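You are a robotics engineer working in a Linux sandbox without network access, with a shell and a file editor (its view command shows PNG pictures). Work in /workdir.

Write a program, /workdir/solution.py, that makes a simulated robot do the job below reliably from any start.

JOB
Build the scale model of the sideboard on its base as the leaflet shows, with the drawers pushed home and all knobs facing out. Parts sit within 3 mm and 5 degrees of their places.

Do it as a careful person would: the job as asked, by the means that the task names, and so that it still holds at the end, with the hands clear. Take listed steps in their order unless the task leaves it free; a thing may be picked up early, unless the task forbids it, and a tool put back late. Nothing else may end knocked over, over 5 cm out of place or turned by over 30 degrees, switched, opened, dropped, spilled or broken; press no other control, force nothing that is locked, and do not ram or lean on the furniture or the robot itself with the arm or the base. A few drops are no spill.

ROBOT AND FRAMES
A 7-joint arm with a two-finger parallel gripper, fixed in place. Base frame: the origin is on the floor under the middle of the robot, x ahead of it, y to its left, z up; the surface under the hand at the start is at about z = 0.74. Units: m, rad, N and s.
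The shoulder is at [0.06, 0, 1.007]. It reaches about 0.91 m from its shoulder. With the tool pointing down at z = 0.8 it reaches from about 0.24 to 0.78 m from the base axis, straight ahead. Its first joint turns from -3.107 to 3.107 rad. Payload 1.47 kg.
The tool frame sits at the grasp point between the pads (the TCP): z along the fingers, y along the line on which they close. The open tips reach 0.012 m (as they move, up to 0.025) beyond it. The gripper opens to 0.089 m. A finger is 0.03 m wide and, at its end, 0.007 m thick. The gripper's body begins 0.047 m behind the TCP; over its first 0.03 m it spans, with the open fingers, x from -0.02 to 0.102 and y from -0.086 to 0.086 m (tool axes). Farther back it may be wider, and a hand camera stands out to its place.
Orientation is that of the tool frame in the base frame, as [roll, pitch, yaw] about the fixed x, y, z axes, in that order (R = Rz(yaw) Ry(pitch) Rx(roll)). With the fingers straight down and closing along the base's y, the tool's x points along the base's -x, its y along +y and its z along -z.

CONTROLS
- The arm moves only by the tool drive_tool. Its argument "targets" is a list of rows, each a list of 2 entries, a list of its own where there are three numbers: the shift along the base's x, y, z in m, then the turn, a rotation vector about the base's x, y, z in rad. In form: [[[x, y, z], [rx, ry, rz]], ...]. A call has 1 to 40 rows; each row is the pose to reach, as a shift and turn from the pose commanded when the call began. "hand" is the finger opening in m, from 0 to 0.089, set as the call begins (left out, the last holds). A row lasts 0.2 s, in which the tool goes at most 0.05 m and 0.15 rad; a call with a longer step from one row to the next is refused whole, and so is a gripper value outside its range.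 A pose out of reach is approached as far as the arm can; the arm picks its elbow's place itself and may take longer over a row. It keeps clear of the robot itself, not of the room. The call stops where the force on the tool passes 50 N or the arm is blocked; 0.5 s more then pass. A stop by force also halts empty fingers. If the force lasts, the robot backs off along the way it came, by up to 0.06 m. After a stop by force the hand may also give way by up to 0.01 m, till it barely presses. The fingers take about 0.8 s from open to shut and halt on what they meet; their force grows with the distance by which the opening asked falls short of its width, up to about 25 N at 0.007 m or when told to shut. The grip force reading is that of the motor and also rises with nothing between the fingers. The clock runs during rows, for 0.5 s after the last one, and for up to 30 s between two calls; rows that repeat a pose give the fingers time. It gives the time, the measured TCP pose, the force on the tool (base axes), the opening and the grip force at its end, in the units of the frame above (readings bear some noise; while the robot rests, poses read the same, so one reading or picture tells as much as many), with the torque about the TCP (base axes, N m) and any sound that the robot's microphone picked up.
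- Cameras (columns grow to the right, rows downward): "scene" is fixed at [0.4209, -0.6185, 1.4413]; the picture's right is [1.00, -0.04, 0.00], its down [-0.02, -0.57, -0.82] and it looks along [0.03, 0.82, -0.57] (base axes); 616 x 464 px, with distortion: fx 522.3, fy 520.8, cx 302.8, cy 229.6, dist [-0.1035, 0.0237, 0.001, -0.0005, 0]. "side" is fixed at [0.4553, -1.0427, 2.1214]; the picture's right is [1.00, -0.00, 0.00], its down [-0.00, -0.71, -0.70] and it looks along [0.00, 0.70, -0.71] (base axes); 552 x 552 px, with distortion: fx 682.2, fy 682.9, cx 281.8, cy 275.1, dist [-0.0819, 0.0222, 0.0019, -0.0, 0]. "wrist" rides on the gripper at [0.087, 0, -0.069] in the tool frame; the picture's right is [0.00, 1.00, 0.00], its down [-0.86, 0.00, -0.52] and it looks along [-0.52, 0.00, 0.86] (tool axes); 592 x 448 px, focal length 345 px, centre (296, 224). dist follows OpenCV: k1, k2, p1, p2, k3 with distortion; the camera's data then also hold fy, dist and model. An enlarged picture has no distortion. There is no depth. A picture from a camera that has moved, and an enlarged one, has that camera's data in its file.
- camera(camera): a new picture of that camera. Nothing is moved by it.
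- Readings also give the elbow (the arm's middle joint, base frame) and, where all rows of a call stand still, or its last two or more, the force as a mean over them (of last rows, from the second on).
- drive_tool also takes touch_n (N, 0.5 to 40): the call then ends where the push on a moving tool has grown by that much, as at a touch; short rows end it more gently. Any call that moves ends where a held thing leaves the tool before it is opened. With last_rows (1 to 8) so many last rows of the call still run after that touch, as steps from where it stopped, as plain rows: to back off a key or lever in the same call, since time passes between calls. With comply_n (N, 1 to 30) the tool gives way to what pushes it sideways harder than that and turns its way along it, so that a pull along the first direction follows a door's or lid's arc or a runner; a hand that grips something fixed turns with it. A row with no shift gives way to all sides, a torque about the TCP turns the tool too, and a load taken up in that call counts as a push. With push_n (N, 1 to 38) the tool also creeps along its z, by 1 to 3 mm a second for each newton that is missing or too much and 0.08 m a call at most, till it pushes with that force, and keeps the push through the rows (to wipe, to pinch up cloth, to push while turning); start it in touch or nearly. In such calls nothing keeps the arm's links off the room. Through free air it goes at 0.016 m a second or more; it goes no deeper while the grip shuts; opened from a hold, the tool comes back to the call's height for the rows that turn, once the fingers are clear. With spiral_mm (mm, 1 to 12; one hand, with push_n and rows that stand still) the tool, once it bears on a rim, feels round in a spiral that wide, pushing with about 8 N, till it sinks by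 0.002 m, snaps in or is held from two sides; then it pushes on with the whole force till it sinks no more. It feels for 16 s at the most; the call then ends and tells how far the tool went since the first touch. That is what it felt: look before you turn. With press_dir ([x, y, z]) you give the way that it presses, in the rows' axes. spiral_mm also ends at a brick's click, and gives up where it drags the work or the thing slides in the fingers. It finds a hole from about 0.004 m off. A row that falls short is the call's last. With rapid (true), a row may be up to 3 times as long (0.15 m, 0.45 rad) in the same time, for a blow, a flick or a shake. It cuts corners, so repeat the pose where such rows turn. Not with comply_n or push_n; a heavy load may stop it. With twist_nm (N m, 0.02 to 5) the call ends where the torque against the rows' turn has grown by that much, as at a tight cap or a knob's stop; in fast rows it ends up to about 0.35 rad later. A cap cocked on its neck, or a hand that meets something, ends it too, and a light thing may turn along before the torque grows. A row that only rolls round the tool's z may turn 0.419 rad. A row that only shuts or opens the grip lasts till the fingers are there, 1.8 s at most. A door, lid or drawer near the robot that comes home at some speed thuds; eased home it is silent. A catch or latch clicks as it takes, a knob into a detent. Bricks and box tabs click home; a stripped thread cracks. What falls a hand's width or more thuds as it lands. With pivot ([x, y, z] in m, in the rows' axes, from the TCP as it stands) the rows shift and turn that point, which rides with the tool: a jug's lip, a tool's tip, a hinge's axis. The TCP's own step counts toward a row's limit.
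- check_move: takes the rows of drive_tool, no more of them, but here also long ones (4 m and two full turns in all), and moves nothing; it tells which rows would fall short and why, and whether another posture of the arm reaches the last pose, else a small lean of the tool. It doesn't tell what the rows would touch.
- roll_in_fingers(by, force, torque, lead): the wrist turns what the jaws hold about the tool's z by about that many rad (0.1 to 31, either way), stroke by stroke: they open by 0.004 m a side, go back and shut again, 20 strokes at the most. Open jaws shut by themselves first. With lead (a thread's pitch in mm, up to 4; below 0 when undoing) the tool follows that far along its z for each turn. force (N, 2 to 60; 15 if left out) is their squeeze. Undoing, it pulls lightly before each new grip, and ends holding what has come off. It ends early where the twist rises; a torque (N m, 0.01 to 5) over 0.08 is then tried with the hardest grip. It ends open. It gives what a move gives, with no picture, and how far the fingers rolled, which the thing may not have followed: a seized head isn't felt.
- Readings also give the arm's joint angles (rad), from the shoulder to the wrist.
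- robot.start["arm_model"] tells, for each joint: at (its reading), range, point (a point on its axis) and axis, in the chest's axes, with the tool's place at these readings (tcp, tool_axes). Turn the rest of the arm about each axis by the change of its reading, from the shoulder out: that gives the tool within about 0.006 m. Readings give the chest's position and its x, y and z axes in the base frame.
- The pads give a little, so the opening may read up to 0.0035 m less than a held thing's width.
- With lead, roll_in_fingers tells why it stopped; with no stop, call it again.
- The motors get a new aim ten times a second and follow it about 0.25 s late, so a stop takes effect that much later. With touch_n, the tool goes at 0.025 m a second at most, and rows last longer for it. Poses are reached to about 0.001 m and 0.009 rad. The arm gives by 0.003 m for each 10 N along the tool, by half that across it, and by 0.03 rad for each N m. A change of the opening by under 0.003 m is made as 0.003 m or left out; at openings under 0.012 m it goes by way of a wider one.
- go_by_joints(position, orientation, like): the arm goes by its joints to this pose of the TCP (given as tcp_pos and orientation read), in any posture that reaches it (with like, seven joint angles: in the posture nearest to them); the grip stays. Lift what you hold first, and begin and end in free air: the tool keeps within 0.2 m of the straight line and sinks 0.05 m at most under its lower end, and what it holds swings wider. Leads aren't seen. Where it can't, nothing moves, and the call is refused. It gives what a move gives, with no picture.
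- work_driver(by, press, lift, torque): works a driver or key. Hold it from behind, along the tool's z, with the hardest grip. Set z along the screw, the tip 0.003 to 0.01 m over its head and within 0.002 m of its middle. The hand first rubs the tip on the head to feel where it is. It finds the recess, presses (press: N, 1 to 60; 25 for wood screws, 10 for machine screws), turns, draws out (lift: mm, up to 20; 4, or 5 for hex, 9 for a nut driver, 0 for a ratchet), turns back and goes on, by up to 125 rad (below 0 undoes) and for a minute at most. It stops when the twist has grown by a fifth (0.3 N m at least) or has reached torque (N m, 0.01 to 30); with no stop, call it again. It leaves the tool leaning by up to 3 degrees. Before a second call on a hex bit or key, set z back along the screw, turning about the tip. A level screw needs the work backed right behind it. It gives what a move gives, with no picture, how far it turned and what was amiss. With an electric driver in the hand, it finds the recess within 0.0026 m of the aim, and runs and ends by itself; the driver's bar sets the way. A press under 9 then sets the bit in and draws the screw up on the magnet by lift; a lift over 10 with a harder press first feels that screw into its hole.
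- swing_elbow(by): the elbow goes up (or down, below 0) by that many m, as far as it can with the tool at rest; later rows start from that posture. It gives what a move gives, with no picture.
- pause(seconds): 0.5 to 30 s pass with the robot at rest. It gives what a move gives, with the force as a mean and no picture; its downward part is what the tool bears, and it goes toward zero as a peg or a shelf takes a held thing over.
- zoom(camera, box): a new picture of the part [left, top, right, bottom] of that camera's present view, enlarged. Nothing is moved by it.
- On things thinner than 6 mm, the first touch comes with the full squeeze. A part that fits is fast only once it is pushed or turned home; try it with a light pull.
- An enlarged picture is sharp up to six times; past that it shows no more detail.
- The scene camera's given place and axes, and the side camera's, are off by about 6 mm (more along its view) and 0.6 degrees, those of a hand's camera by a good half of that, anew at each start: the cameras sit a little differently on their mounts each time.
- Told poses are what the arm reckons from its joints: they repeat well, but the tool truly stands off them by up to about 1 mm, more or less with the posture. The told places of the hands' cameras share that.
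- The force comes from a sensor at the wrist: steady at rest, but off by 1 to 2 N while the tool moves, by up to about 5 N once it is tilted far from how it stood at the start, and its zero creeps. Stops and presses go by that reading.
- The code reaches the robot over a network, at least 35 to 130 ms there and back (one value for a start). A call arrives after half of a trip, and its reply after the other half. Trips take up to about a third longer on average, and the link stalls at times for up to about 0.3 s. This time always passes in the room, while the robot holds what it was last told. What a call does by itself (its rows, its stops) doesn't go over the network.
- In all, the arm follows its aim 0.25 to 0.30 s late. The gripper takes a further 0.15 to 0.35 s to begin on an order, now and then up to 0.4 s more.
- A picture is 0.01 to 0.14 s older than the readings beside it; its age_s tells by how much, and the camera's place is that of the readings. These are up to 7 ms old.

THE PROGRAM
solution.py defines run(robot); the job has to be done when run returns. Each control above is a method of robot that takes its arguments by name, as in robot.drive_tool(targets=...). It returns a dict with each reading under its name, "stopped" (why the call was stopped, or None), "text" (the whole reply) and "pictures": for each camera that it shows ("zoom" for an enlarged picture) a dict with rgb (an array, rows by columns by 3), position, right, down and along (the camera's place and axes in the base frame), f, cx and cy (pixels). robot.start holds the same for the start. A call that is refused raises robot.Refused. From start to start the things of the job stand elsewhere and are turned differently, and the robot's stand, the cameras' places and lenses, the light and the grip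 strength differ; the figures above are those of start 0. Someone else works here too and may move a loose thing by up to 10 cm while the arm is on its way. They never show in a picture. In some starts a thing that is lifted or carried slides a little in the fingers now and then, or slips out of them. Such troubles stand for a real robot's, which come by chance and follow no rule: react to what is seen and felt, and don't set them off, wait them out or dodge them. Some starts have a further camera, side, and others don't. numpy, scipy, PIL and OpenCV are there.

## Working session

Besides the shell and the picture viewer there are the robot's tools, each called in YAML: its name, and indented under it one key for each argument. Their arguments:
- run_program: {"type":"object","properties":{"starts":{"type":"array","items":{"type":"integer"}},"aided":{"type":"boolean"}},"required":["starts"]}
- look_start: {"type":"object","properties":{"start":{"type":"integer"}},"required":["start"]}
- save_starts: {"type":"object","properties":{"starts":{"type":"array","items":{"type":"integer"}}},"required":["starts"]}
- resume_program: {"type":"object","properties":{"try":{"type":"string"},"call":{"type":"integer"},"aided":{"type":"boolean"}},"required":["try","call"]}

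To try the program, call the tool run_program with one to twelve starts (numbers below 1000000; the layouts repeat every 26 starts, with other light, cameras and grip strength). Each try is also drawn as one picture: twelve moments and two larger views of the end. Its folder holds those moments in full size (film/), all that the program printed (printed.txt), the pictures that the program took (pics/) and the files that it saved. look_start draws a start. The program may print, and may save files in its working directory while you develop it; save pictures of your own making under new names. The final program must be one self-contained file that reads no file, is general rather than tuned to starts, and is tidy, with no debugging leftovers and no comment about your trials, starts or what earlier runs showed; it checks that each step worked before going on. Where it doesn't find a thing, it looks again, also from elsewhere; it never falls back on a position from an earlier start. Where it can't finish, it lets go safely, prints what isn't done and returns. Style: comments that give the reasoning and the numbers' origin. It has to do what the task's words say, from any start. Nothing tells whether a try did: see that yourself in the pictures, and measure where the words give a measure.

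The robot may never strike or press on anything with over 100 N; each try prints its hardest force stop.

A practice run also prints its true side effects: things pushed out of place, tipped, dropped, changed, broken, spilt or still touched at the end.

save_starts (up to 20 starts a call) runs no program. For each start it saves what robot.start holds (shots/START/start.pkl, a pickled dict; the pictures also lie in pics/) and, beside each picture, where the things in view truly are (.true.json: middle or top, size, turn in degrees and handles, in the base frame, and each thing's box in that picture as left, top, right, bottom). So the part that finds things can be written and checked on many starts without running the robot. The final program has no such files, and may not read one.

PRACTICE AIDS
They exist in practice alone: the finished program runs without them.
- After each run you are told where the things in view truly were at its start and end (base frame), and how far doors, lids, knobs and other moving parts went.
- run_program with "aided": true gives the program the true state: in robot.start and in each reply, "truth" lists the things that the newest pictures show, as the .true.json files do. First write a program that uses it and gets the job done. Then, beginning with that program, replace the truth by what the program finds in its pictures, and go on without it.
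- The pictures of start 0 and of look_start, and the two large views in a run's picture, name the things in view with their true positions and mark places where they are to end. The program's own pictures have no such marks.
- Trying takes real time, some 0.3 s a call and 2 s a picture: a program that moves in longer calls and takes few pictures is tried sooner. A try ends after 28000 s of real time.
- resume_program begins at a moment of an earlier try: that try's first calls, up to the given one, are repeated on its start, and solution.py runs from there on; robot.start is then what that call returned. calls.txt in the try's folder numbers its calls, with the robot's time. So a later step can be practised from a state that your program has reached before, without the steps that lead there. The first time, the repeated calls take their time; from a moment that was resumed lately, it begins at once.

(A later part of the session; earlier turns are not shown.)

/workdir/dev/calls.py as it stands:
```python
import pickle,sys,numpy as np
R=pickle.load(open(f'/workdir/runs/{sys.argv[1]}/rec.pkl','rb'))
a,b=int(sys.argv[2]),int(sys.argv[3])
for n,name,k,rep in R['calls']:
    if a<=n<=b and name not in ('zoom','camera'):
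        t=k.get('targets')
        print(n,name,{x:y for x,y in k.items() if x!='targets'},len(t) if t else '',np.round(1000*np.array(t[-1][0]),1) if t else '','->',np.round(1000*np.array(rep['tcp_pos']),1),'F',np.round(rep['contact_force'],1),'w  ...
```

```bash
cd /workdir && for f in runs/02[0-9]_*/log.txt; do grep -A3 "^drag" $f | grep -v "^--" | cut -c1-150 | sed "s|^|$(dirname $f | cut -c6-) |"; done | grep -v "call [0-9]* t=[0-9]* drive" | head -50; cat dev/exp.py | head -80
```

```text
025_start10 drag call 646 t=1352 cpu=462: wide backboard at (204.2 77.1 6.3 | 103.6 26.7 95.9) by [ 85. -85.   0.] tool [ 30. 649. 835.   3.   1. -15.]
025_start10     #237 come_over locate WIDE_BOARD pics [274] score 0.00 shown 45 d=(6.2 -0.0 1.6 | 0.0 2.8 0.0)
025_start10     #238 come_over locate WIDE_BOARD pics [274] score 0.01 shown 45 d=(3.9 0.0 5.1 | -0.0 2.8 0.0)
025_start10     #239 come_over locate WIDE_BOARD pics [274] score 0.01 shown 40 d=(5.4 -0.0 -18.4 | -0.0 2.7 0.0)
025_start10 drag call 674 t=1437 cpu=498: wide backboard at (209.3 81.2 -1.1 | 96.3 36.9 86.7) by [ 64. -64.   0.] tool [ 29. 646. 809.   4.  30.   2.]
025_start10     #243 come_over locate WIDE_BOARD pics [286] score 0.13 shown 45 d=(-3.3 0.0 4.7 | 0.0 3.2 0.0)
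025_start10     #244 come_over locate WIDE_BOARD pics [286] score 0.13 shown 45 d=(-3.3 0.0 4.7 | 0.0 3.2 0.1)
025_start10     #245 come_over locate WIDE_BOARD pics [286] score 0.12 shown 28 d=(-20.0 0.0 7.7 | 0.0 11.0 -0.0)
027_start1 drag call 579 t=941 cpu=174: top plank by [-21. -21.   0.] turn 0 tool [ 52. 441. 775. -90.   0.   0.]
027_start1     #322 come_over locate PLANK pics [249, 250] score 0.99 shown 88 d=(0.2 6.0 -0.2 | -0.1 0.0 4.0)
027_start1     #323 come_over locate PLANK pics [251, 252] score 0.97 shown 89 d=(0.3 -0.0 -0.2 | -0.0 0.2 0.0)
027_start53 drag call 544 t=865 cpu=126: top plank by [-21. -21.   0.] turn 0 tool [ 52. 443. 775. -90.   0.   0.]
027_start53     #318 come_over locate PLANK pics [244, 245] score 0.30 shown 85 d=(0.3 -2.2 -0.0 | -0.0 0.1 -4.1)
027_start53     #319 come_over locate PLANK pics [244, 245] score 0.30 shown 83 d=(0.2 -2.2 -0.0 | -0.1 0.5 -4.1)
027_start54 drag call 642 t=906 cpu=128: top plank by [-33. -30.   0.] turn 0 tool [ 39. 401. 776. -80.   3. -15.]
027_start54     #369 come_over locate PLANK pics [267, 268] score 0.98 shown 88 d=(0.6 3.3 -0.2 | 0.0 0.1 0.2)
027_start54 pick call 650 t=919 cpu=128: top plank at (342.3 221.7 745.3 | 0.0 0.1 -41.2) tilt 0 cost 1.00 w 42 d 4 tool [ 38. 359. 771. -79.   0.   0.]
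027_start55 drag call 518 t=776 cpu=113: top plank by [-45.   1.   0.] turn 0 tool [-21. 354. 775. -69.   0.   0.]
027_start55     #312 come_over locate PLANK pics [234, 235] score 1.00 shown 89 d=(0.3 5.6 -0.2 | -0.1 -0.1 3.6)
027_start55     #313 come_over locate PLANK pics [236, 237] score 0.95 shown 90 d=(-0.4 -0.1 -0.1 | 0.0 -0.0 0.0)
027_start57 drag call 594 t=968 cpu=175: top plank by [-45.  -1.   0.] turn 0 tool [ -2. 330. 774.  90.  -0.   0.]
027_start57     #319 come_over locate PLANK pics [245, 246] score 0.94 shown 87 d=(0.8 -4.8 -0.1 | 0.0 0.2 3.3)
027_start57     #320 come_over locate PLANK pics [247, 248] score 0.90 shown 89 d=(-0.2 -0.0 -0.1 | 0.0 0.1 -0.0)
027_start58 drag call 543 t=838 cpu=112: top plank by [-20. -22.   0.] turn 0 tool [ 44. 394. 775.  90.  -0.  -0.]
027_start58     #315 come_over locate PLANK pics [234, 235] score 0.92 shown 88 d=(2.2 -2.5 -0.2 | 0.1 -0.1 -4.6)
027_start58     #316 come_over locate PLANK pics [236, 237] score 0.98 shown 87 d=(-2.3 0.0 -0.2 | 0.0 0.1 -0.0)
027_start61 drag call 518 t=838 cpu=110: top plank by [-21. -21.   0.] turn 0 tool [ 43. 393. 775. -88.   0.  -0.]
027_start61     #304 come_over locate PLANK pics [228, 229] score 0.95 shown 89 d=(-0.0 3.7 -0.2 | 0.0 -0.0 -0.6)
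027_start61 pick call 526 t=850 cpu=111: top plank at (329.2 249.9 745.3 | -0.0 -0.0 -45.6) tilt 0 cost 1.00 w 42 d 4 tool [ 43. 367. 771. -89.  -0.  -0.]
028_start60 drag call 330 t=744 cpu=349: divider by [-45.  -0.   0.] turn 0 tool [ 59. 503. 783. -17.   0.   0.]
028_start60     #105 come_over locate DIVIDER pics [143] score 0.63 shown 169 d=(-0.1 -2.2 6.1 | -1.0 -0.1 0.0)
028_start60     #106 come_over locate DIVIDER pics [143] score 0.62 shown 167 d=(-1.4 -2.2 5.7 | -1.3 1.1 -0.3)
029_start52 drag call 1148 t=1971 cpu=626: wide shelf by [ -0. -29.  -0.] turn 0 tool [ 70. 571. 782.  98.  -2.  15.]
029_start52     #632 come_over locate WIDE_SHELF pics [470] score 0.15 shown 38 d=(-5.3 1.1 0.0 | 0.0 0.0 -0.1)
029_start52     #633 come_over locate WIDE_SHELF pics [470] score 0.15 shown 38 d=(-5.3 1.1 0.0 | 0.0 0.0 -0.1)
029_start52 drag call 1175 t=2047 cpu=659: wide shelf by [ -0. -30.   0.] turn 0 tool [ 70. 570. 787.   9. -29.  -5.]
029_start52     #638 come_over locate WIDE_SHELF pics [482] score 0.34 shown 52 d=(2.0 6.8 -0.0 | -0.1 0.3 0.6)
029_start52     #639 come_over locate WIDE_SHELF pics [482] score 0.38 shown 52 d=(1.7 6.7 -0.1 | -0.3 0.8 0.3)
029_start52     #640 come_over locate WIDE_SHELF pics [482] score 0.96 shown 48 d=(0.4 19.2 0.9 | 2.0 0.9 4.0)
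029_start52 drag call 1183 t=2065 cpu=662: wide shelf by [-18. -20.  -0.] turn 1 tool [ 70. 557. 772.  14. -29.  -7.]
029_start52     #642 come_over locate WIDE_SHELF pics [484] score 1.00 shown 43 d=(2.3 4.4 -0.0 | 0.0 -0.0 1.2)
029_start52     #643 come_over locate WIDE_SHELF pics [485] score 1.00 shown 43 d=(0.1 -0.0 0.0 | -0.0 0.0 0.1)
029_start63 drag call 639 t=1366 cpu=657: wide shelf by [30.  1.  0.] turn 0 tool [  23.  634.  787. -104.    0.    0.]
029_start63     #244 come_over locate WIDE_SHELF pics [292] score 0.97 shown 43 d=(-2.3 -4.0 0.2 | 0.0 0.1 5.6)
029_start63     #245 come_over locate WIDE_SHELF pics [293] score 0.99 shown 52 d=(-0.1 -0.1 0.1 | -0.0 0.0 0.1)
029_start63 pick call 647 t=1376 cpu=658: wide shelf at (669.2 251.0 743.3 | 0.1 0.1 -75.5) tilt 0 cost 2.90 w 56 d 5 tool [  25.  663.  766. -100.   -8.    1.]
def lay_flat(arm,bench,b,kind,k=0):
    part=[p for p in bench.parts if p.kind is kind][k]
    spot=apply(bench.base.frame,(440,-175,0) if kind is WIDE_BOARD else (-170,120,0))*(1,1,0)
    obs=bench.obstacles(part)
    g=min(kind.grasps[:40],key=lambda g:g.cost+b.planner.effort(part.frame@g.tool,(g.width,g.opening),obs))
    far=Place(kind,pose((0,0,0)),-Z,10)
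    b.come_over(Move(part,g,far,None)); b.pick(part,g,far)
    goals=[pose(spot+(TABLE+1)*Z)@pose(turn=turn_of(bench.base.frame))@spin(Z,yaw)@pose((0,-40,0))@spin(X,-25)@pose((0,0,45.5))@t for yaw in (0,90,180,270) for t in (np.eye(4),spin(Z,180))]
    if (g.tool[2,3]<0): goals=[f@spin(X,180) for f in goals]
    goal=min(goals,key=lambda f:b.planner.effort(f@g.tool,(4,60),obs.grown(0))+abs(arm.joints.polar(f@g.tool)[3])/300+100*(hand(60).at(shifted(f@g.tool,30*Z)).gap(obs)<25))
    _print(_ps(goal),arm.joints.polar(goal@g.tool).round(),hand(60).at(shifted(goal@g.tool,30*Z)).gap(obs),part.shape.solids.at(shifted(goal,30*Z)).gap(obs),part.shape.solids.at(arm.aim@b.held).gap(obs))
    arm.travel(shifted(goal@g.tool,30*Z),obs,part.shape.solids.at(b.held)); arm.go(goal@g.tool,10); arm.grip(60); arm.go(shifted(arm.aim,60*Z)); b.part=None
    part.frame=pose(spot+TABLE*Z)
    bench.find_again(part,spot); _print('flat',_ps(part.frame))
    return part
def _run(robot):
    arm = Arm(robot); bench = Bench(arm); arm.unfold(); bench.survey(); b = Builder(arm, bench)
    _STATES.append(_state(bench))
    def report(w,op): _print(w,'z %.1f F %s w %.1f g %.0f'%(arm.at[2,3]-TABLE-tip_reach(op),arm.force[2].round(1),arm.opening,_CALLS[-1][3].get('grip_force',0)))
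    def shot(part): bench.watch(part.solids().corners(),5)
    def raw(path,**o):
        try: arm.follow(path,**o)
        except Trouble as t: _print('LEFT',end=' ')
    for kind,axis,width,op,trials in ((WIDE_BOARD,2,89,89,((0,0,12),(0.8,0,12),(-1.5,0,12),(0,30,12),(0.8,30,12),(0,45,12),(0.8,45,12),(-0.8,45,20),(0,-45,8))),(DOOR,2,89,89,((0,0,12),(0.8,0,12),(0,30,12),(0,45,12),(-0.8,45,12)))):
        part=lay_flat(arm,bench,b,kind)
        def tool_for(pitch):
            t=min((pose(part.frame[:3,3])@spin(Z,heading(part.frame[:3,axis])+a)@spin(X,180) for a in (90,-90)),key=lambda t:abs(arm.joints.polar(t)[3]))@spin(Y,pitch)
            low=apply(t,[(x,0,tip_reach(op)) for x in (-15,15)]); low=low[low[:,2]<low[:,2].min()+0.1].mean(0)
            return shifted(t,np.r_[part.frame[:2,3],TABLE]-low)
        for dy,pitch,push in trials:
            t=tool_for(pitch)
            if b.planner.effort(shifted(t,8*Z),(89,),bench.obstacles(part))==np.inf: pitch=-pitch; t=tool_for(pitch)
            if b.planner.effort(shifted(t,8*Z),(89,),bench.obstacles(part))==np.inf: _print('skip',pitch); continue
            s=Drag(part,t,0); s.opening=op
            try: b.come_over(s)
            except Trouble: bench.find_again(part,part.frame[:3,3]); s=Drag(part,tool_for(pitch),0); s.opening=op; b.come_over(s)
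            tool=part.frame@s.tool@pose((0,dy,0))
            arm.go(shifted(tool,12*Z))
            arm.feel(shifted(tool,-6*Z),3.0); z0=(arm.at-tool)[2,3]
            raw([arm.aim]*6,push_n=push,press_dir=[0,0,-1]); arm.aim=arm.at; z1=(arm.at-tool)[2,3]; w1=arm.opening
            raw([arm.aim]*6,hand=0.077,push_n=push,press_dir=[0,0,-1]); arm.aim=arm.at
            _print((dy,pitch,push),'z %.1f %.1f %.1f w %.1f %.1f'%(z0,z1,(arm.at-tool)[2,3],w1,arm.opening),end=' ')
            if arm.opening>width-2:
                raw(arm.line(shifted(arm.aim,20*Z),4)); _print('lifted %.1f'%arm.opening,end=''); shot(part); arm.feel(shifted(arm.aim,-20*Z),3)
            _print()
            raw([arm.aim],hand=0.089); raw(arm.line(shifted(arm.aim,30*Z),10))
```

```bash
cd /workdir && cat dev/exp2.py; ls runs | head -80 | tr '\n' ' '; cat runs/026_start35/log.txt | tail -30 | cut -c1-200
```

```text
def _run(robot):
    arm = Arm(robot); bench = Bench(arm); arm.unfold(); bench.survey(); b = Builder(arm, bench)
    _STATES.append(_state(bench))
    rack=[h for h in bench.holders if h.kind is BOARD_RACK][0]
    part=[p for p in bench.parts if p.kind is WIDE_BOARD][0]; kind=part.kind
    far=Place(kind,pose((0,0,0)),-Z,10)
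    obs=bench.obstacles(part)
    g=min(kind.grasps[:40],key=lambda g:g.cost+b.planner.effort(part.frame@g.tool,(g.width,g.opening),obs))
    b.come_over(Move(part,g,far,None,0)); b.pick(part,g,far)
    out=rack.frame[:3,0]*np.sign(rack.frame[:3,0]@bench.base.frame[:3,0])
    along=rack.frame[:3,1]*np.sign(rack.frame[:3,1]@bench.base.frame[:3,1])
    def upright(point,up,side=None):
        ts=[pose(point)@spin(Z,heading(up)+a)@spin(X,180) for a in (90,-90)]
        return min(ts,key=lambda t:abs(arm.joints.polar(t)[3]))
    def raw(path,**o):
        try: return arm.follow(path,**o)
        except Trouble as t: _print('LEFT',end=' ')
    def lay(foot,up):
        # foot on the bench, top leaning towards up
        a=np.cross(Z,up); R=pose(turn=a*np.radians(40))
        t=upright(np.zeros(3),up); t=R@t
        f=t@b.held; low=part.shape.solids.at(f).corners().reshape(-1,3); d=(R[:3,:3]@Z); low=low[low@d<(low@d).min()+3].mean(0)
        t=shifted(t,foot+2.5*Z-low)
        arm.travel(shifted(t,40*Z),bench.obstacles(part),part.shape.solids.at(b.held)); arm.go(t,10); arm.grip(30); arm.go(shifted(arm.aim,30*(d+0.3*up)),10); arm.go(shifted(arm.aim,40*Z)); b.part=None
        part.frame=pose(foot+44.5*up+2*Z)@spin(Z,heading(up)-90)@spin(X,-90)
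    def see():
        vs=[bench.look_at(part.frame[:3,3],230,part.solids().corners(),rolls=(r,0)) for r in (45,-45)]
        fits=[locate(vs,part.shape,pose(part.frame[:3,3])@spin(Z,a)@pose(turn=turn_of(part.frame)),leeway(40,40,0,0,0,20),leeway(4,4,.5,.5,.5,3),bench.obstacles(part),step=2.0) for a in (0,)]
        f=max(fits,key=lambda f:f.score)
        if f.score>0.7: part.frame=f.frame
        else: bench.find_again(part,part.frame[:3,3])
        bench.follow_holder(vs,rack,part)
    def flip(up,gap,inter,roll,pitch,step,w=50):
        axes=np.r_[part.frame[:3,:3].T,-part.frame[:3,:3].T]; k=np.argmax(axes@up); L=kind.size[k%3]; up=axes[k]*(1,1,0); up/=np.linalg.norm(up)
        a=np.cross(up,Z); foot=part.frame[:3,3]*(1,1,0)+TABLE*Z-up*(L/2+gap)
        t0=upright(foot,up); s=np.sign(t0[:3,1]@up)
        def tool(theta,r,ro,dz=0):
            t=pose(turn=-a*np.radians(ro))@t0@spin(Y,pitch)
            tip=apply(t,(15*np.sign(-t[2,0]) if pitch else 0,s*w/2,tip_reach(w)))
            e=foot+r*(up*np.cos(np.radians(theta))+Z*np.sin(np.radians(theta)))+(7*np.sin(np.radians(ro))+dz)*Z
            return shifted(t,e-tip)
        st=tool(0,L+gap+4,roll)
        arm.travel(shifted(st,40*Z),bench.obstacles(),opening=w); arm.go(shifted(st,6*Z))
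        arm.feel(shifted(st,-4*Z),3.0); dz=(arm.at-st)[2,3]+0.3; f0=arm.force
        raw([tool(0,L+gap+4,roll,dz)]*2); f0=arm.force
        raw(arm.line(tool(0,L-inter*0.3,roll,dz),4)); f1=arm.force-f0
        n=int(L*1.3/step); th=np.linspace(0,75,n)
        path=[tool(x,L-inter*(0.3+0.7*min(1,x/40)),roll*(1-x/75),dz) for x in th]
        raw(path[:n//2]); f2=arm.force-f0; bench.watch(part.solids().corners()+25*Z,30)
        raw(path[n//2:]); f3=arm.force-f0; bench.watch(part.solids().corners()+25*Z,30)
        raw(arm.line(shifted(arm.aim,-10*Z),4)); f4=arm.force-f0
        arm.grip(0); raw(arm.line(shifted(arm.aim,20*Z),5))
        _print((inter,roll,pitch,step),'gap %.1f L %d dz %.1f F'%(gap,L,dz),[(round(float(f@up),1),round(float(f[2]),1)) for f in (f1,f2,f3,f4)],'w %.1f'%arm.opening,'pic',len(_VIEWS))
        if abs(arm.opening-4)<2:
            V=np.eye(4); V[:3,:3]=pose(turn=a*np.pi/2)[:3,:3]@part.frame[:3,:3]; V[:3,3]=foot+(L/2+20)*Z+2*up
            b.part,b.grasp,b.held=part,g,inverse(arm.at)@V
            vs=[arm.look(part.shape.solids.at(V).corners())]+bench.watch(part.shape.solids.at(V).corners())
            f=locate(vs,part.shape,V,leeway(15,15,15,0,0,0),leeway(3,3,3,4,4,4),bench.obstacles(part),step=2.0)
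            _print('   held',_ps(inverse(V)@f.frame),'%.2f'%f.score); b.held=inverse(arm.at)@f.frame
            return True
        return False
    drawer=min((p for p in bench.parts if p.kind is DRAWER),key=lambda p:np.linalg.norm(p.frame[:2,3]))
    spot=rack.frame[:3,3]+out*60+along*_ALONG
    ok=True
    for where,args in _TRIALS:
        if ok: lay(spot+(where>0)*out*where,out)
        see()
        gap=float(np.clip(part.solids().span(out)[0]-rack.solids().span(out)[1],0,60)) if where<=0 else 0
        _print('rack',_ps(rack.frame),'board',_ps(inverse(rack.frame)@part.frame))
        ok=flip(out,gap,*args)
_ALONG=-40
_TRIALS=[(0,(3,6,0,5)),(0,(6,6,0,5)),(0,(4,6,30,5)),(25,(6,6,0,5)),(0,(4,6,-30,10))]
002_start0 003_start0 004_start0 005_start0 006_start0 007_start0 007_start1 007_start10 007_start11 007_start2 007_start3 007_start4 007_start5 007_start6 007_start7 007_start8 007_start9 008_start0 009_start0 010_start0 011_start0 011_start3 012_start1 012_start2 012_start3 012_start4 012_start5 012_start6 013_start2 013_start4 014_start26 014_start28 014_start29 014_start31 015_start31 016_start31 017_start10 017_start7 017_start8 017_start9 019_start26 020_start26 021_start26 022_start26 023_start27 024_start28 024_start29 025_start10 025_start11 025_start12 025_start9 026_start35 027_start1 027_start53 027_start54 027_start55 027_start56 027_start57 027_start58 027_start61 028_start52 028_start56 028_start59 028_start60 028_start62 028_start63 029_start52 029_start56 029_start60 029_start62 029_start63 030_start53 030_start54 030_start55 030_start57 030_start58 030_start59     #15 see locate WIDE_BOARD pics [46, 47] score 0.11 shown 105 d=(-8.7 -0.0 -1.2 | -0.0 0.5 -0.0)
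find_again call 107 t=271 cpu=95: wide backboard at (549.7 -62.6 742.7 | -19.0 116.8 -118.2) spot [550. -63. 743.]
    #16 follow_holder refine guide pics [55, 56, 57] score 0.56 shown 5333 d=(0.1 -0.1 0.1 | 0.0 -0.0 -0.7)
    #17 recognise refine WIDE_BOARD pics [55, 56, 57] score 0.21 shown 499 d=(0.8 1.2 0.8 | 1.8 0.2 0.4)
  recognised [(0.21, 500, [547.0, -60.0, 742.0]), (0.92, 557, [535.0, -15.0, 785.0]), (0.92, 557, [535.0, -15.0, 785.0]), (0.92, 557, [535.0, -15.0, 785.0])]
    #18 remeasure locate NARROW_BOARD pics [55, 56, 57] score 0.95 shown 431 d=(-0.2 0.2 -0.1 | 0.1 0.5 -0.2)
    #19 remeasure locate NARROW_BOARD pics [55, 56, 57] score 0.93 shown 378 d=(-0.1 0.1 0.0 | 0.1 0.2 -0.1)
    #20 remeasure locate DOOR pics [55, 56, 57] score 0.91 shown 1287 d=(0.1 -0.1 0.0 | -0.2 -0.2 -0.2)
    #21 remeasure locate DOOR pics [55, 56, 57] score 0.95 shown 1468 d=(0.1 0.1 -0.1 | -0.1 -0.1 -0.0)
  search_near pics [48, 49, 50, 51, 52, 53, 54, 55, 56, 57] True (534.8 -15.4 784.5 | -177.8 -27.8 0.0) cpu=146
    #22 follow_holder refine guide pics [46, 47] score 0.37 shown 98 d=(0.6 -0.5 -0.1 | -0.0 0.0 0.0)
      call 126 t=330 drive_tool stopped: stopped in row 3: the force on the tool changed by as much as was asked; the commanded pose now lies on the row's line, as far along as the tool got F=[-3.3, -
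    #23 flip locate WIDE_BOARD pics [62, 63, 64] score 0.10 shown 113 d=(-1.0 9.4 7.7 | -0.1 -0.2 0.3)
Traceback (most recent call last):
  File "solution.py", line 2055, in run
    try: _run(_R[0])
         ~~~~^^^^^^^
  File "solution.py", line 2129, in _run
    if ok: lay(spot+(where>0)*out*where,out)
           ~~~^^^^^^^^^^^^^^^^^^^^^^^^^^^^^^
  File "solution.py", line 2087, in lay
    arm.travel(shifted(t,40*Z),bench.obstacles(part),part.shape.solids.at(b.held)); arm.go(t,10); arm.grip(30); arm.go(shifted(arm.aim,30*(d+0.3*up)),10); arm.go(shifted(arm.aim,40*Z)); b.part=None
    ~~~~~~~~~~^^^^^^^^^^^^^^^^^^^^^^^^^^^^^^^^^^^^^^^^^^^^^^^^^^^^^^^^^^^^^^^^^^^^
  File "solution.py", line 898, in travel
    stopped = self.follow(self.free_route(goal, body, obstacles), **options)
                          ~~~~~~~~~~~~~~~^^^^^^^^^^^^^^^^^^^^^^^
  File "solution.py", line 887, in free_route
    raise Trouble("there is no free way for the hand")
<run_path>.Trouble: there is no free way for the hand
```

```bash
cd /workdir && for r in 019_start26 020_start26 021_start26 022_start26 023_start27; do echo == $r; cat runs/$r/printed.txt | cut -c1-170 | tail -32; done; echo; cat runs/026_start35/printed.txt | cut -c1-200
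```

```text
== 019_start26
^^^^^^^^^^^^^^^^^^^^^^^^^^^^^^^^^^^^^^^^^^^^^^^^^^^^^^^^^^^^
  File "solution.py", line 898, in travel
    stopped = self.follow(self.free_route(goal, body, obstacles), **options)
                          ~~~~~~~~~~~~~~~^^^^^^^^^^^^^^^^^^^^^^^
  File "solution.py", line 887, in free_route
    raise Trouble("there is no free way for the hand")
<run_path>.Trouble: there is no free way for the hand

end t=158 cpu=57
== 020_start26
^^^^^^^^^^^^^^^^^^^^^^^^^^^^^^^^^^^^^^^^^^^^^^^^^^^^^^^^^^^^
  File "solution.py", line 898, in travel
    stopped = self.follow(self.free_route(goal, body, obstacles), **options)
                          ~~~~~~~~~~~~~~~^^^^^^^^^^^^^^^^^^^^^^^
  File "solution.py", line 887, in free_route
    raise Trouble("there is no free way for the hand")
<run_path>.Trouble: there is no free way for the hand

end t=148 cpu=48
== 021_start26
(337.8 581.1 782.2 | 23.6 9.8 44.3) [ 63. 637. 830. -18.  24.  -8.] 49.38991310330951 28.277752782550728 2.9092597853606623
flat (352.4 567.8 743.0 | -40.6 101.9 -103.5)
bare z 9.6 F [ 0.  -0.1  0.6] w 79.4 g 0
bare+2 z 9.4 F [ 0.1 -0.7  2.8] w 80.1 g 1
down z -0.9 F [-0.3 -0.4  1.1] w 79.4 g 0
 up z 3.5 F [ 0.   0.2 -0.1] w 79.4 g 0
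^
  File "solution.py", line 2027, in _run
    arm.grip(w); report(' grip %.0f'%w,width-1)
    ~~~~~~~~^^^
  File "solution.py", line 827, in grip
    self.follow([self.aim], hand=opening / 1000)
    ~~~~~~~~~~~^^^^^^^^^^^^^^^^^^^^^^^^^^^^^^^^^
  File "solution.py", line 788, in follow
    raise Trouble("the part slipped out of the fingers")
<run_path>.Trouble: the part slipped out of the fingers

end t=226 cpu=78
== 022_start26
   mean None lifted z 11.1 F -0.3 w 67.5 g 18
   mean None(2.3, 64, 0) down z -1.1 F 0.6 w 72.8 g 0
   mean [0.04, 0.01, -0.01] grip z -0.5 F 0.1 w 67.5 g 19
   mean None lifted z 11.8 F -0.4 w 67.5 g 18
   mean None(3.0, 64, 0) down z -1.0 F 0.5 w 72.8 g 0
   mean [-0.29, -0.5, 3.08] grip z 2.7 F 3.0 w 64.4 g 1
(2.3, 50, 0) down z -1.1 F 0.3 w 72.4 g 0
   mean [0.08, -0.07, 0.2] grip z -0.5 F 0.5 w 67.5 g 27
   mean None lifted z 12.3 F 0.1 w 67.5 g 28
   mean None(0, 64, 3) down z -1.1 F 0.9 w 72.8 g 1
   mean [-0.13, -0.35, 3.21] grip z -0.9 F 2.5 w 67.5 g 18
   mean None lifted z 9.6 F -0.3 w 67.5 g 18
   mean None(0, 56, 8) down z -1.2 F 0.8 w 72.8 g 0
   mean [-0.94, -1.8, 8.21] grip z -0.8 F 8.9 w 67.5 g 28
   mean None lifted z 5.3 F -0.5 w 67.5 g 28
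   mean None(632.8 -72.8 782.2 | 23.7 -9.8 -44.2) [ -9. 564. 830. -36.  20. -15.] 60.0 12.201609743300999 2.843096875602475
flat (623.2 -84.0 742.2 | 42.7 100.2 100.3)
(0.3, 85.5, 0) down z 0.4 F 1.0 w 89.2 g 1
   LEFT
   mean [-0.69, 0.0, 4.56] grip z 5.8 F -0.3 w 86.1 g 0
(1.2, 85.5, 0) down z 0.3 F 0.1 w 89.2 g 0
   mean [-0.66, -0.18, 3.24] grip z 6.6 F 8.8 w 76.6 g 3
(1.2, 75, 0) down z 0.3 F 0.3 w 89.2 g 0
   LEFT
   mean [-0.73, -0.02, 6.15] grip z 8.1 F -0.1 w 74.9 g 0
(0, 85, 3) down z 0.4 F 0.3 w 88.9 g 0
   LEFT
   mean [-1.18, -0.42, 4.66] grip z 2.9 F 2.4 w 85.1 g 2
(0, 80, 8) down z -0.0 F -0.3 w 89.2 g 1
   mean [-1.41, 0.59, 8.22] grip z -0.6 F 8.7 w 89.2 g 26
   mean None lifted z 5.8 F -0.5 w 89.2 g 26
   mean Noneend t=424 cpu=115
== 023_start27
(616.5 -6.7 782.2 | 23.7 -9.8 -44.3) [ -2. 541. 830. -43.  18. -17.] 60.0 31.02903144127012 2.932339606927993
flat (605.4 -17.1 742.2 | -41.6 -101.2 100.8)
(0, 0, 12) z 1.7 -0.3 -0.0 w 89.3 89.3 lifted 89.3
acles(), opening=step.opening)
    ~~~~~~~~~~^^^^^^^^^^^^^^^^^^^^^^^^^^^^^^^^^^^^^^^^^^^^^^^^^^^^^^^
  File "solution.py", line 902, in travel
    raise Trouble(f"the arm stopped on its way: {stopped}")
<run_path>.Trouble: the arm stopped on its way: stopped in row 11: the force on the tool passed its limit at 56 N (the readings are from after the stop); the commanded po

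end t=407 cpu=159

rack (554.6 49.5 740.6 | 0.1 -0.0 108.6) board (-104.8 40.4 2.2 | -68.7 -68.6 69.2)
LEFT (3, 6, 0, 5) gap 1.9 L 89 dz -0.6 F [(2.0, -0.6), (2.1, 0.9), (1.6, 4.3), (5.9, 14.6)] w 0.0 pic 46
rack (553.7 52.8 740.8 | 0.2 -0.1 107.9) board (-59.0 38.9 43.9 | 127.1 -127.3 -0.2)
(6, 6, 0, 5) gap 0.0 L 4 dz 22.0 F [(2.0, -1.5), (2.0, -1.5), (1.8, -1.2), (-0.6, 16.8)] w 4.0 pic 62
   held (-1.0 9.4 7.7 | -0.1 -0.2 0.3) 0.10
^^^^^^^^^^^^^^^^^^^^^^^^^^^^^^^^^^^^^^^^^^^^^^^^^^^^^^^^^^^^
  File "solution.py", line 898, in travel
    stopped = self.follow(self.free_route(goal, body, obstacles), **options)
                          ~~~~~~~~~~~~~~~^^^^^^^^^^^^^^^^^^^^^^^
  File "solution.py", line 887, in free_route
    raise Trouble("there is no free way for the hand")
<run_path>.Trouble: there is no free way for the hand

end t=338 cpu=149
```

```bash
cd /workdir && grep -n -B4 -A12 "^raise_board" runs/030_start55/log.txt | cut -c1-190 | head -40;  dev/py dev/calls.py 030_start55 608 620; grep -n -B3 -A10 "^raise_board" runs/030_start58/log.txt | cut -c1-190 | head -30;  dev/py dev/calls.py 030_start58 594 604
```

```text
520-    #365 recognise refine DOOR pics [270, 271, 272] score 0.44 shown 55 d=(0.1 0.1 -0.0 | -0.2 0.1 -0.4)
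521-  recognised [(0.44, 56, [296.0, -390.0, 793.0]), (0.95, 1850, [356.0, 3.0, 757.0]), (0.95, 1842, [356.0, 3.0, 757.0]), (0.95, 1842, [356.0, 3.0, 757.0])]
522-  search_near pics [263, 264, 265, 266, 267, 268, 269, 270, 271, 272] True (356.4 3.0 757.1 | 80.8 -28.7 -31.4) cpu=356
523-    #366 come_over locate DOOR pics [273] score 0.98 shown 200 d=(0.4 -0.1 -0.4 | -0.1 -0.1 -0.2)
524:raise_board call 611 t=1098 cpu=357: flat False tilt 6 tool [ -8. 293. 789. -31.  30. -18.]
525-pick call 614 t=1107 cpu=357: door at (369.6 18.8 788.1 | 33.6 -11.9 -37.8) tilt 35 cost 0.00 w 4 d 16 tool [ -4. 309. 831. -35.  29. -20.]
526-Trying again: the fingers did not close on the door.
527-find_again call 617 t=1110 cpu=357: door at (369.6 18.8 788.1 | 33.6 -11.9 -37.8) spot [369.  18. 789.]
528-    #367 recognise refine DOOR pics [281, 282, 283] score 0.28 shown 1853 d=(-0.0 -0.1 0.1 | 0.8 0.5 0.1)
529-  recognised [(0.28, 1854, [370.0, 19.0, 788.0]), (0.96, 1874, [358.0, 5.0, 757.0]), (0.96, 1874, [358.0, 5.0, 757.0]), (0.96, 1874, [358.0, 5.0, 757.0])]
530-  search_near pics [274, 275, 276, 277, 278, 279, 280, 281, 282, 283] True (358.3 5.2 757.0 | 38.2 111.1 100.4) cpu=408
531-    #368 come_over locate DOOR pics [284] score 0.89 shown 120 d=(-0.1 -0.2 -0.1 | 0.0 -0.1 -0.1)
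532-pick call 636 t=1168 cpu=433: door at (334.2 -388.6 792.4 | 0.0 -0.3 -90.4) tilt 0 cost 0.00 w 4 d 16 tool [-56. 494. 845. -34.   0.  -0.]
533-DROP door 9 21
534-      call 642 t=1179 text: heard: thud
535-Trying again: dropped.
536-find_again call 644 t=1180 cpu=433: door at (334.2 -388.6 792.4 | 0.0 -0.3 -90.4) spot [ 450. -185.  952.]
609 drive_tool {'hand': 0.05} 27 [ -61.5 -127.4    0. ] -> [ 338.4  -57.8 1004.5] F [ 0.   0.2 -1.7] w 49.9 g 0.0 
610 drive_tool {'hand': 0.05} 10 [  -6.4   -7.3 -173.5] -> [331.5 -65.6 831.1] F [-0.2  0.2 -1.5] w 49.9 g 0.0 
612 drive_tool {} 2 [ 18.8  23.1 -29.5] -> [350.5 -41.7 801.3] F [-0.2  0.2 -1.6] w 49.9 g 0.0 
613 drive_tool {'touch_n': 3.0} 9 [  0.   0. -12.] -> [350.7 -42.1 789.5] F [ 0.   0.3 -1.7] w 49.9 g 0.0 
614 drive_tool {} 26 [17.9 22.  42.2] -> [368.  -20.8 831.8] F [-0.1  0.  -1.5] w 49.9 g 0.0 
615 drive_tool {'hand': 0.0} 1 [0. 0. 0.] -> [368.  -20.8 831.8] F [ 0.   0.3 -1.6] w 0.0 g 20.6 
617 drive_tool {} 4 [-14.4 -17.8  32.8] -> [353.9 -38.4 864.6] F [ 0.1  0.4 -1.7] w 0.0 g 20.4 
618 drive_tool {'hand': 0.089} 24 [-29.8   4.7 108.4] -> [324.1 -33.6 972.9] F [ 0.2  0.4 -1.5] w 88.3 g 0.1 
338-    #212 come_over locate NARROW_BOARD pics [279] score 0.62 shown 67 d=(-0.0 0.2 -0.0 | 0.5 0.1 0.0)
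339-    #213 come_over locate NARROW_BOARD pics [279] score 0.71 shown 39 d=(26.2 0.1 0.1 | 0.6 0.0 -0.0)
340-    #214 come_over locate NARROW_BOARD pics [280] score 0.82 shown 68 d=(3.0 0.0 0.2 | 0.0 0.1 0.0)
341:raise_board call 596 t=1245 cpu=506: flat False tilt 5 tool [ 36. 621. 813.   6. -35.  -3.]
342-pick call 599 t=1254 cpu=506: narrow backboard at (603.3 317.5 813.8 | -33.5 -12.5 40.0) tilt 35 cost 0.00 w 4 d 16 tool [ 33. 624. 857.   8. -35.  -5.]
343-Trying again: the fingers did not close on the narrow backboard.
344-find_again call 602 t=1258 cpu=506: narrow backboard at (603.3 317.5 813.8 | -33.5 -12.5 40.0) spot [603. 318. 814.]
345-    #215 remeasure locate DRAWER pics [288, 289, 290] score 0.42 shown 1029 d=(0.1 0.1 0.1 | 0.1 -0.4 -0.0)
346-    #216 recognise refine NARROW_BOARD pics [288, 289, 290] score 0.21 shown 568 d=(-0.0 0.3 -0.3 | 0.6 0.9 -0.1)
347-  recognised [(0.21, 569, [603.0, 318.0, 813.0]), (0.71, 558, [569.0, 312.0, 782.0]), (0.71, 558, [569.0, 312.0, 782.0]), (0.71, 558, [569.0, 312.0, 782.0])]
348-    #217 remeasure locate DRAWER pics [288, 289, 290] score 0.67 shown 580 d=(0.0 0.1 0.0 | 0.2 -0.2 -0.1)
349-  search_near pics [281, 282, 283, 284, 285, 286, 287, 288, 289, 290] True (568.7 312.4 781.8 | 89.3 33.8 31.4) cpu=538
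350-    #218 come_over locate NARROW_BOARD pics [291] score 0.62 shown 68 d=(0.1 -0.2 -0.1 | 0.5 -0.0 0.0)
351-    #219 come_over locate NARROW_BOARD pics [291] score 0.62 shown 67 d=(-0.1 -0.4 0.0 | 0.4 -0.0 0.1)
595 drive_tool {'hand': 0.05} 6 [18.9 15.8 -1.1] -> [543.9 381.1 854.5] F [-0.2  0.3  0.7] w 49.7 g 0.2 
597 drive_tool {} 2 [ 21.7 -19.4 -29.5] -> [565.5 362.  824.7] F [-0.4  0.4  1. ] w 49.7 g 0.1 
598 drive_tool {'touch_n': 3.0} 9 [  0.   0. -12.] -> [565.8 362.4 813.3] F [-0.5  0.2  0.9] w 49.7 g 0.0 
599 drive_tool {} 26 [ 18.9 -21.4  44.2] -> [584.2 340.8 857.5] F [-0.1  0.5  0.9] w 49.7 g 0.1 
600 drive_tool {'hand': 0.0} 1 [0. 0. 0.] -> [584.2 340.9 857.6] F [-0.1  0.5  0.8] w 0.0 g 16.4 
602 drive_tool {} 4 [-15.2  17.2  32.8] -> [568.8 357.6 890. ] F [-0.2  0.6  0.7] w 0.0 g 16.2 
603 drive_tool {'hand': 0.089} 30 [  18.  -105.2   82.7] -> [587.5 252.4 972.6] F [0.3 0.5 0.1] w 88.7 g 0.0 
```

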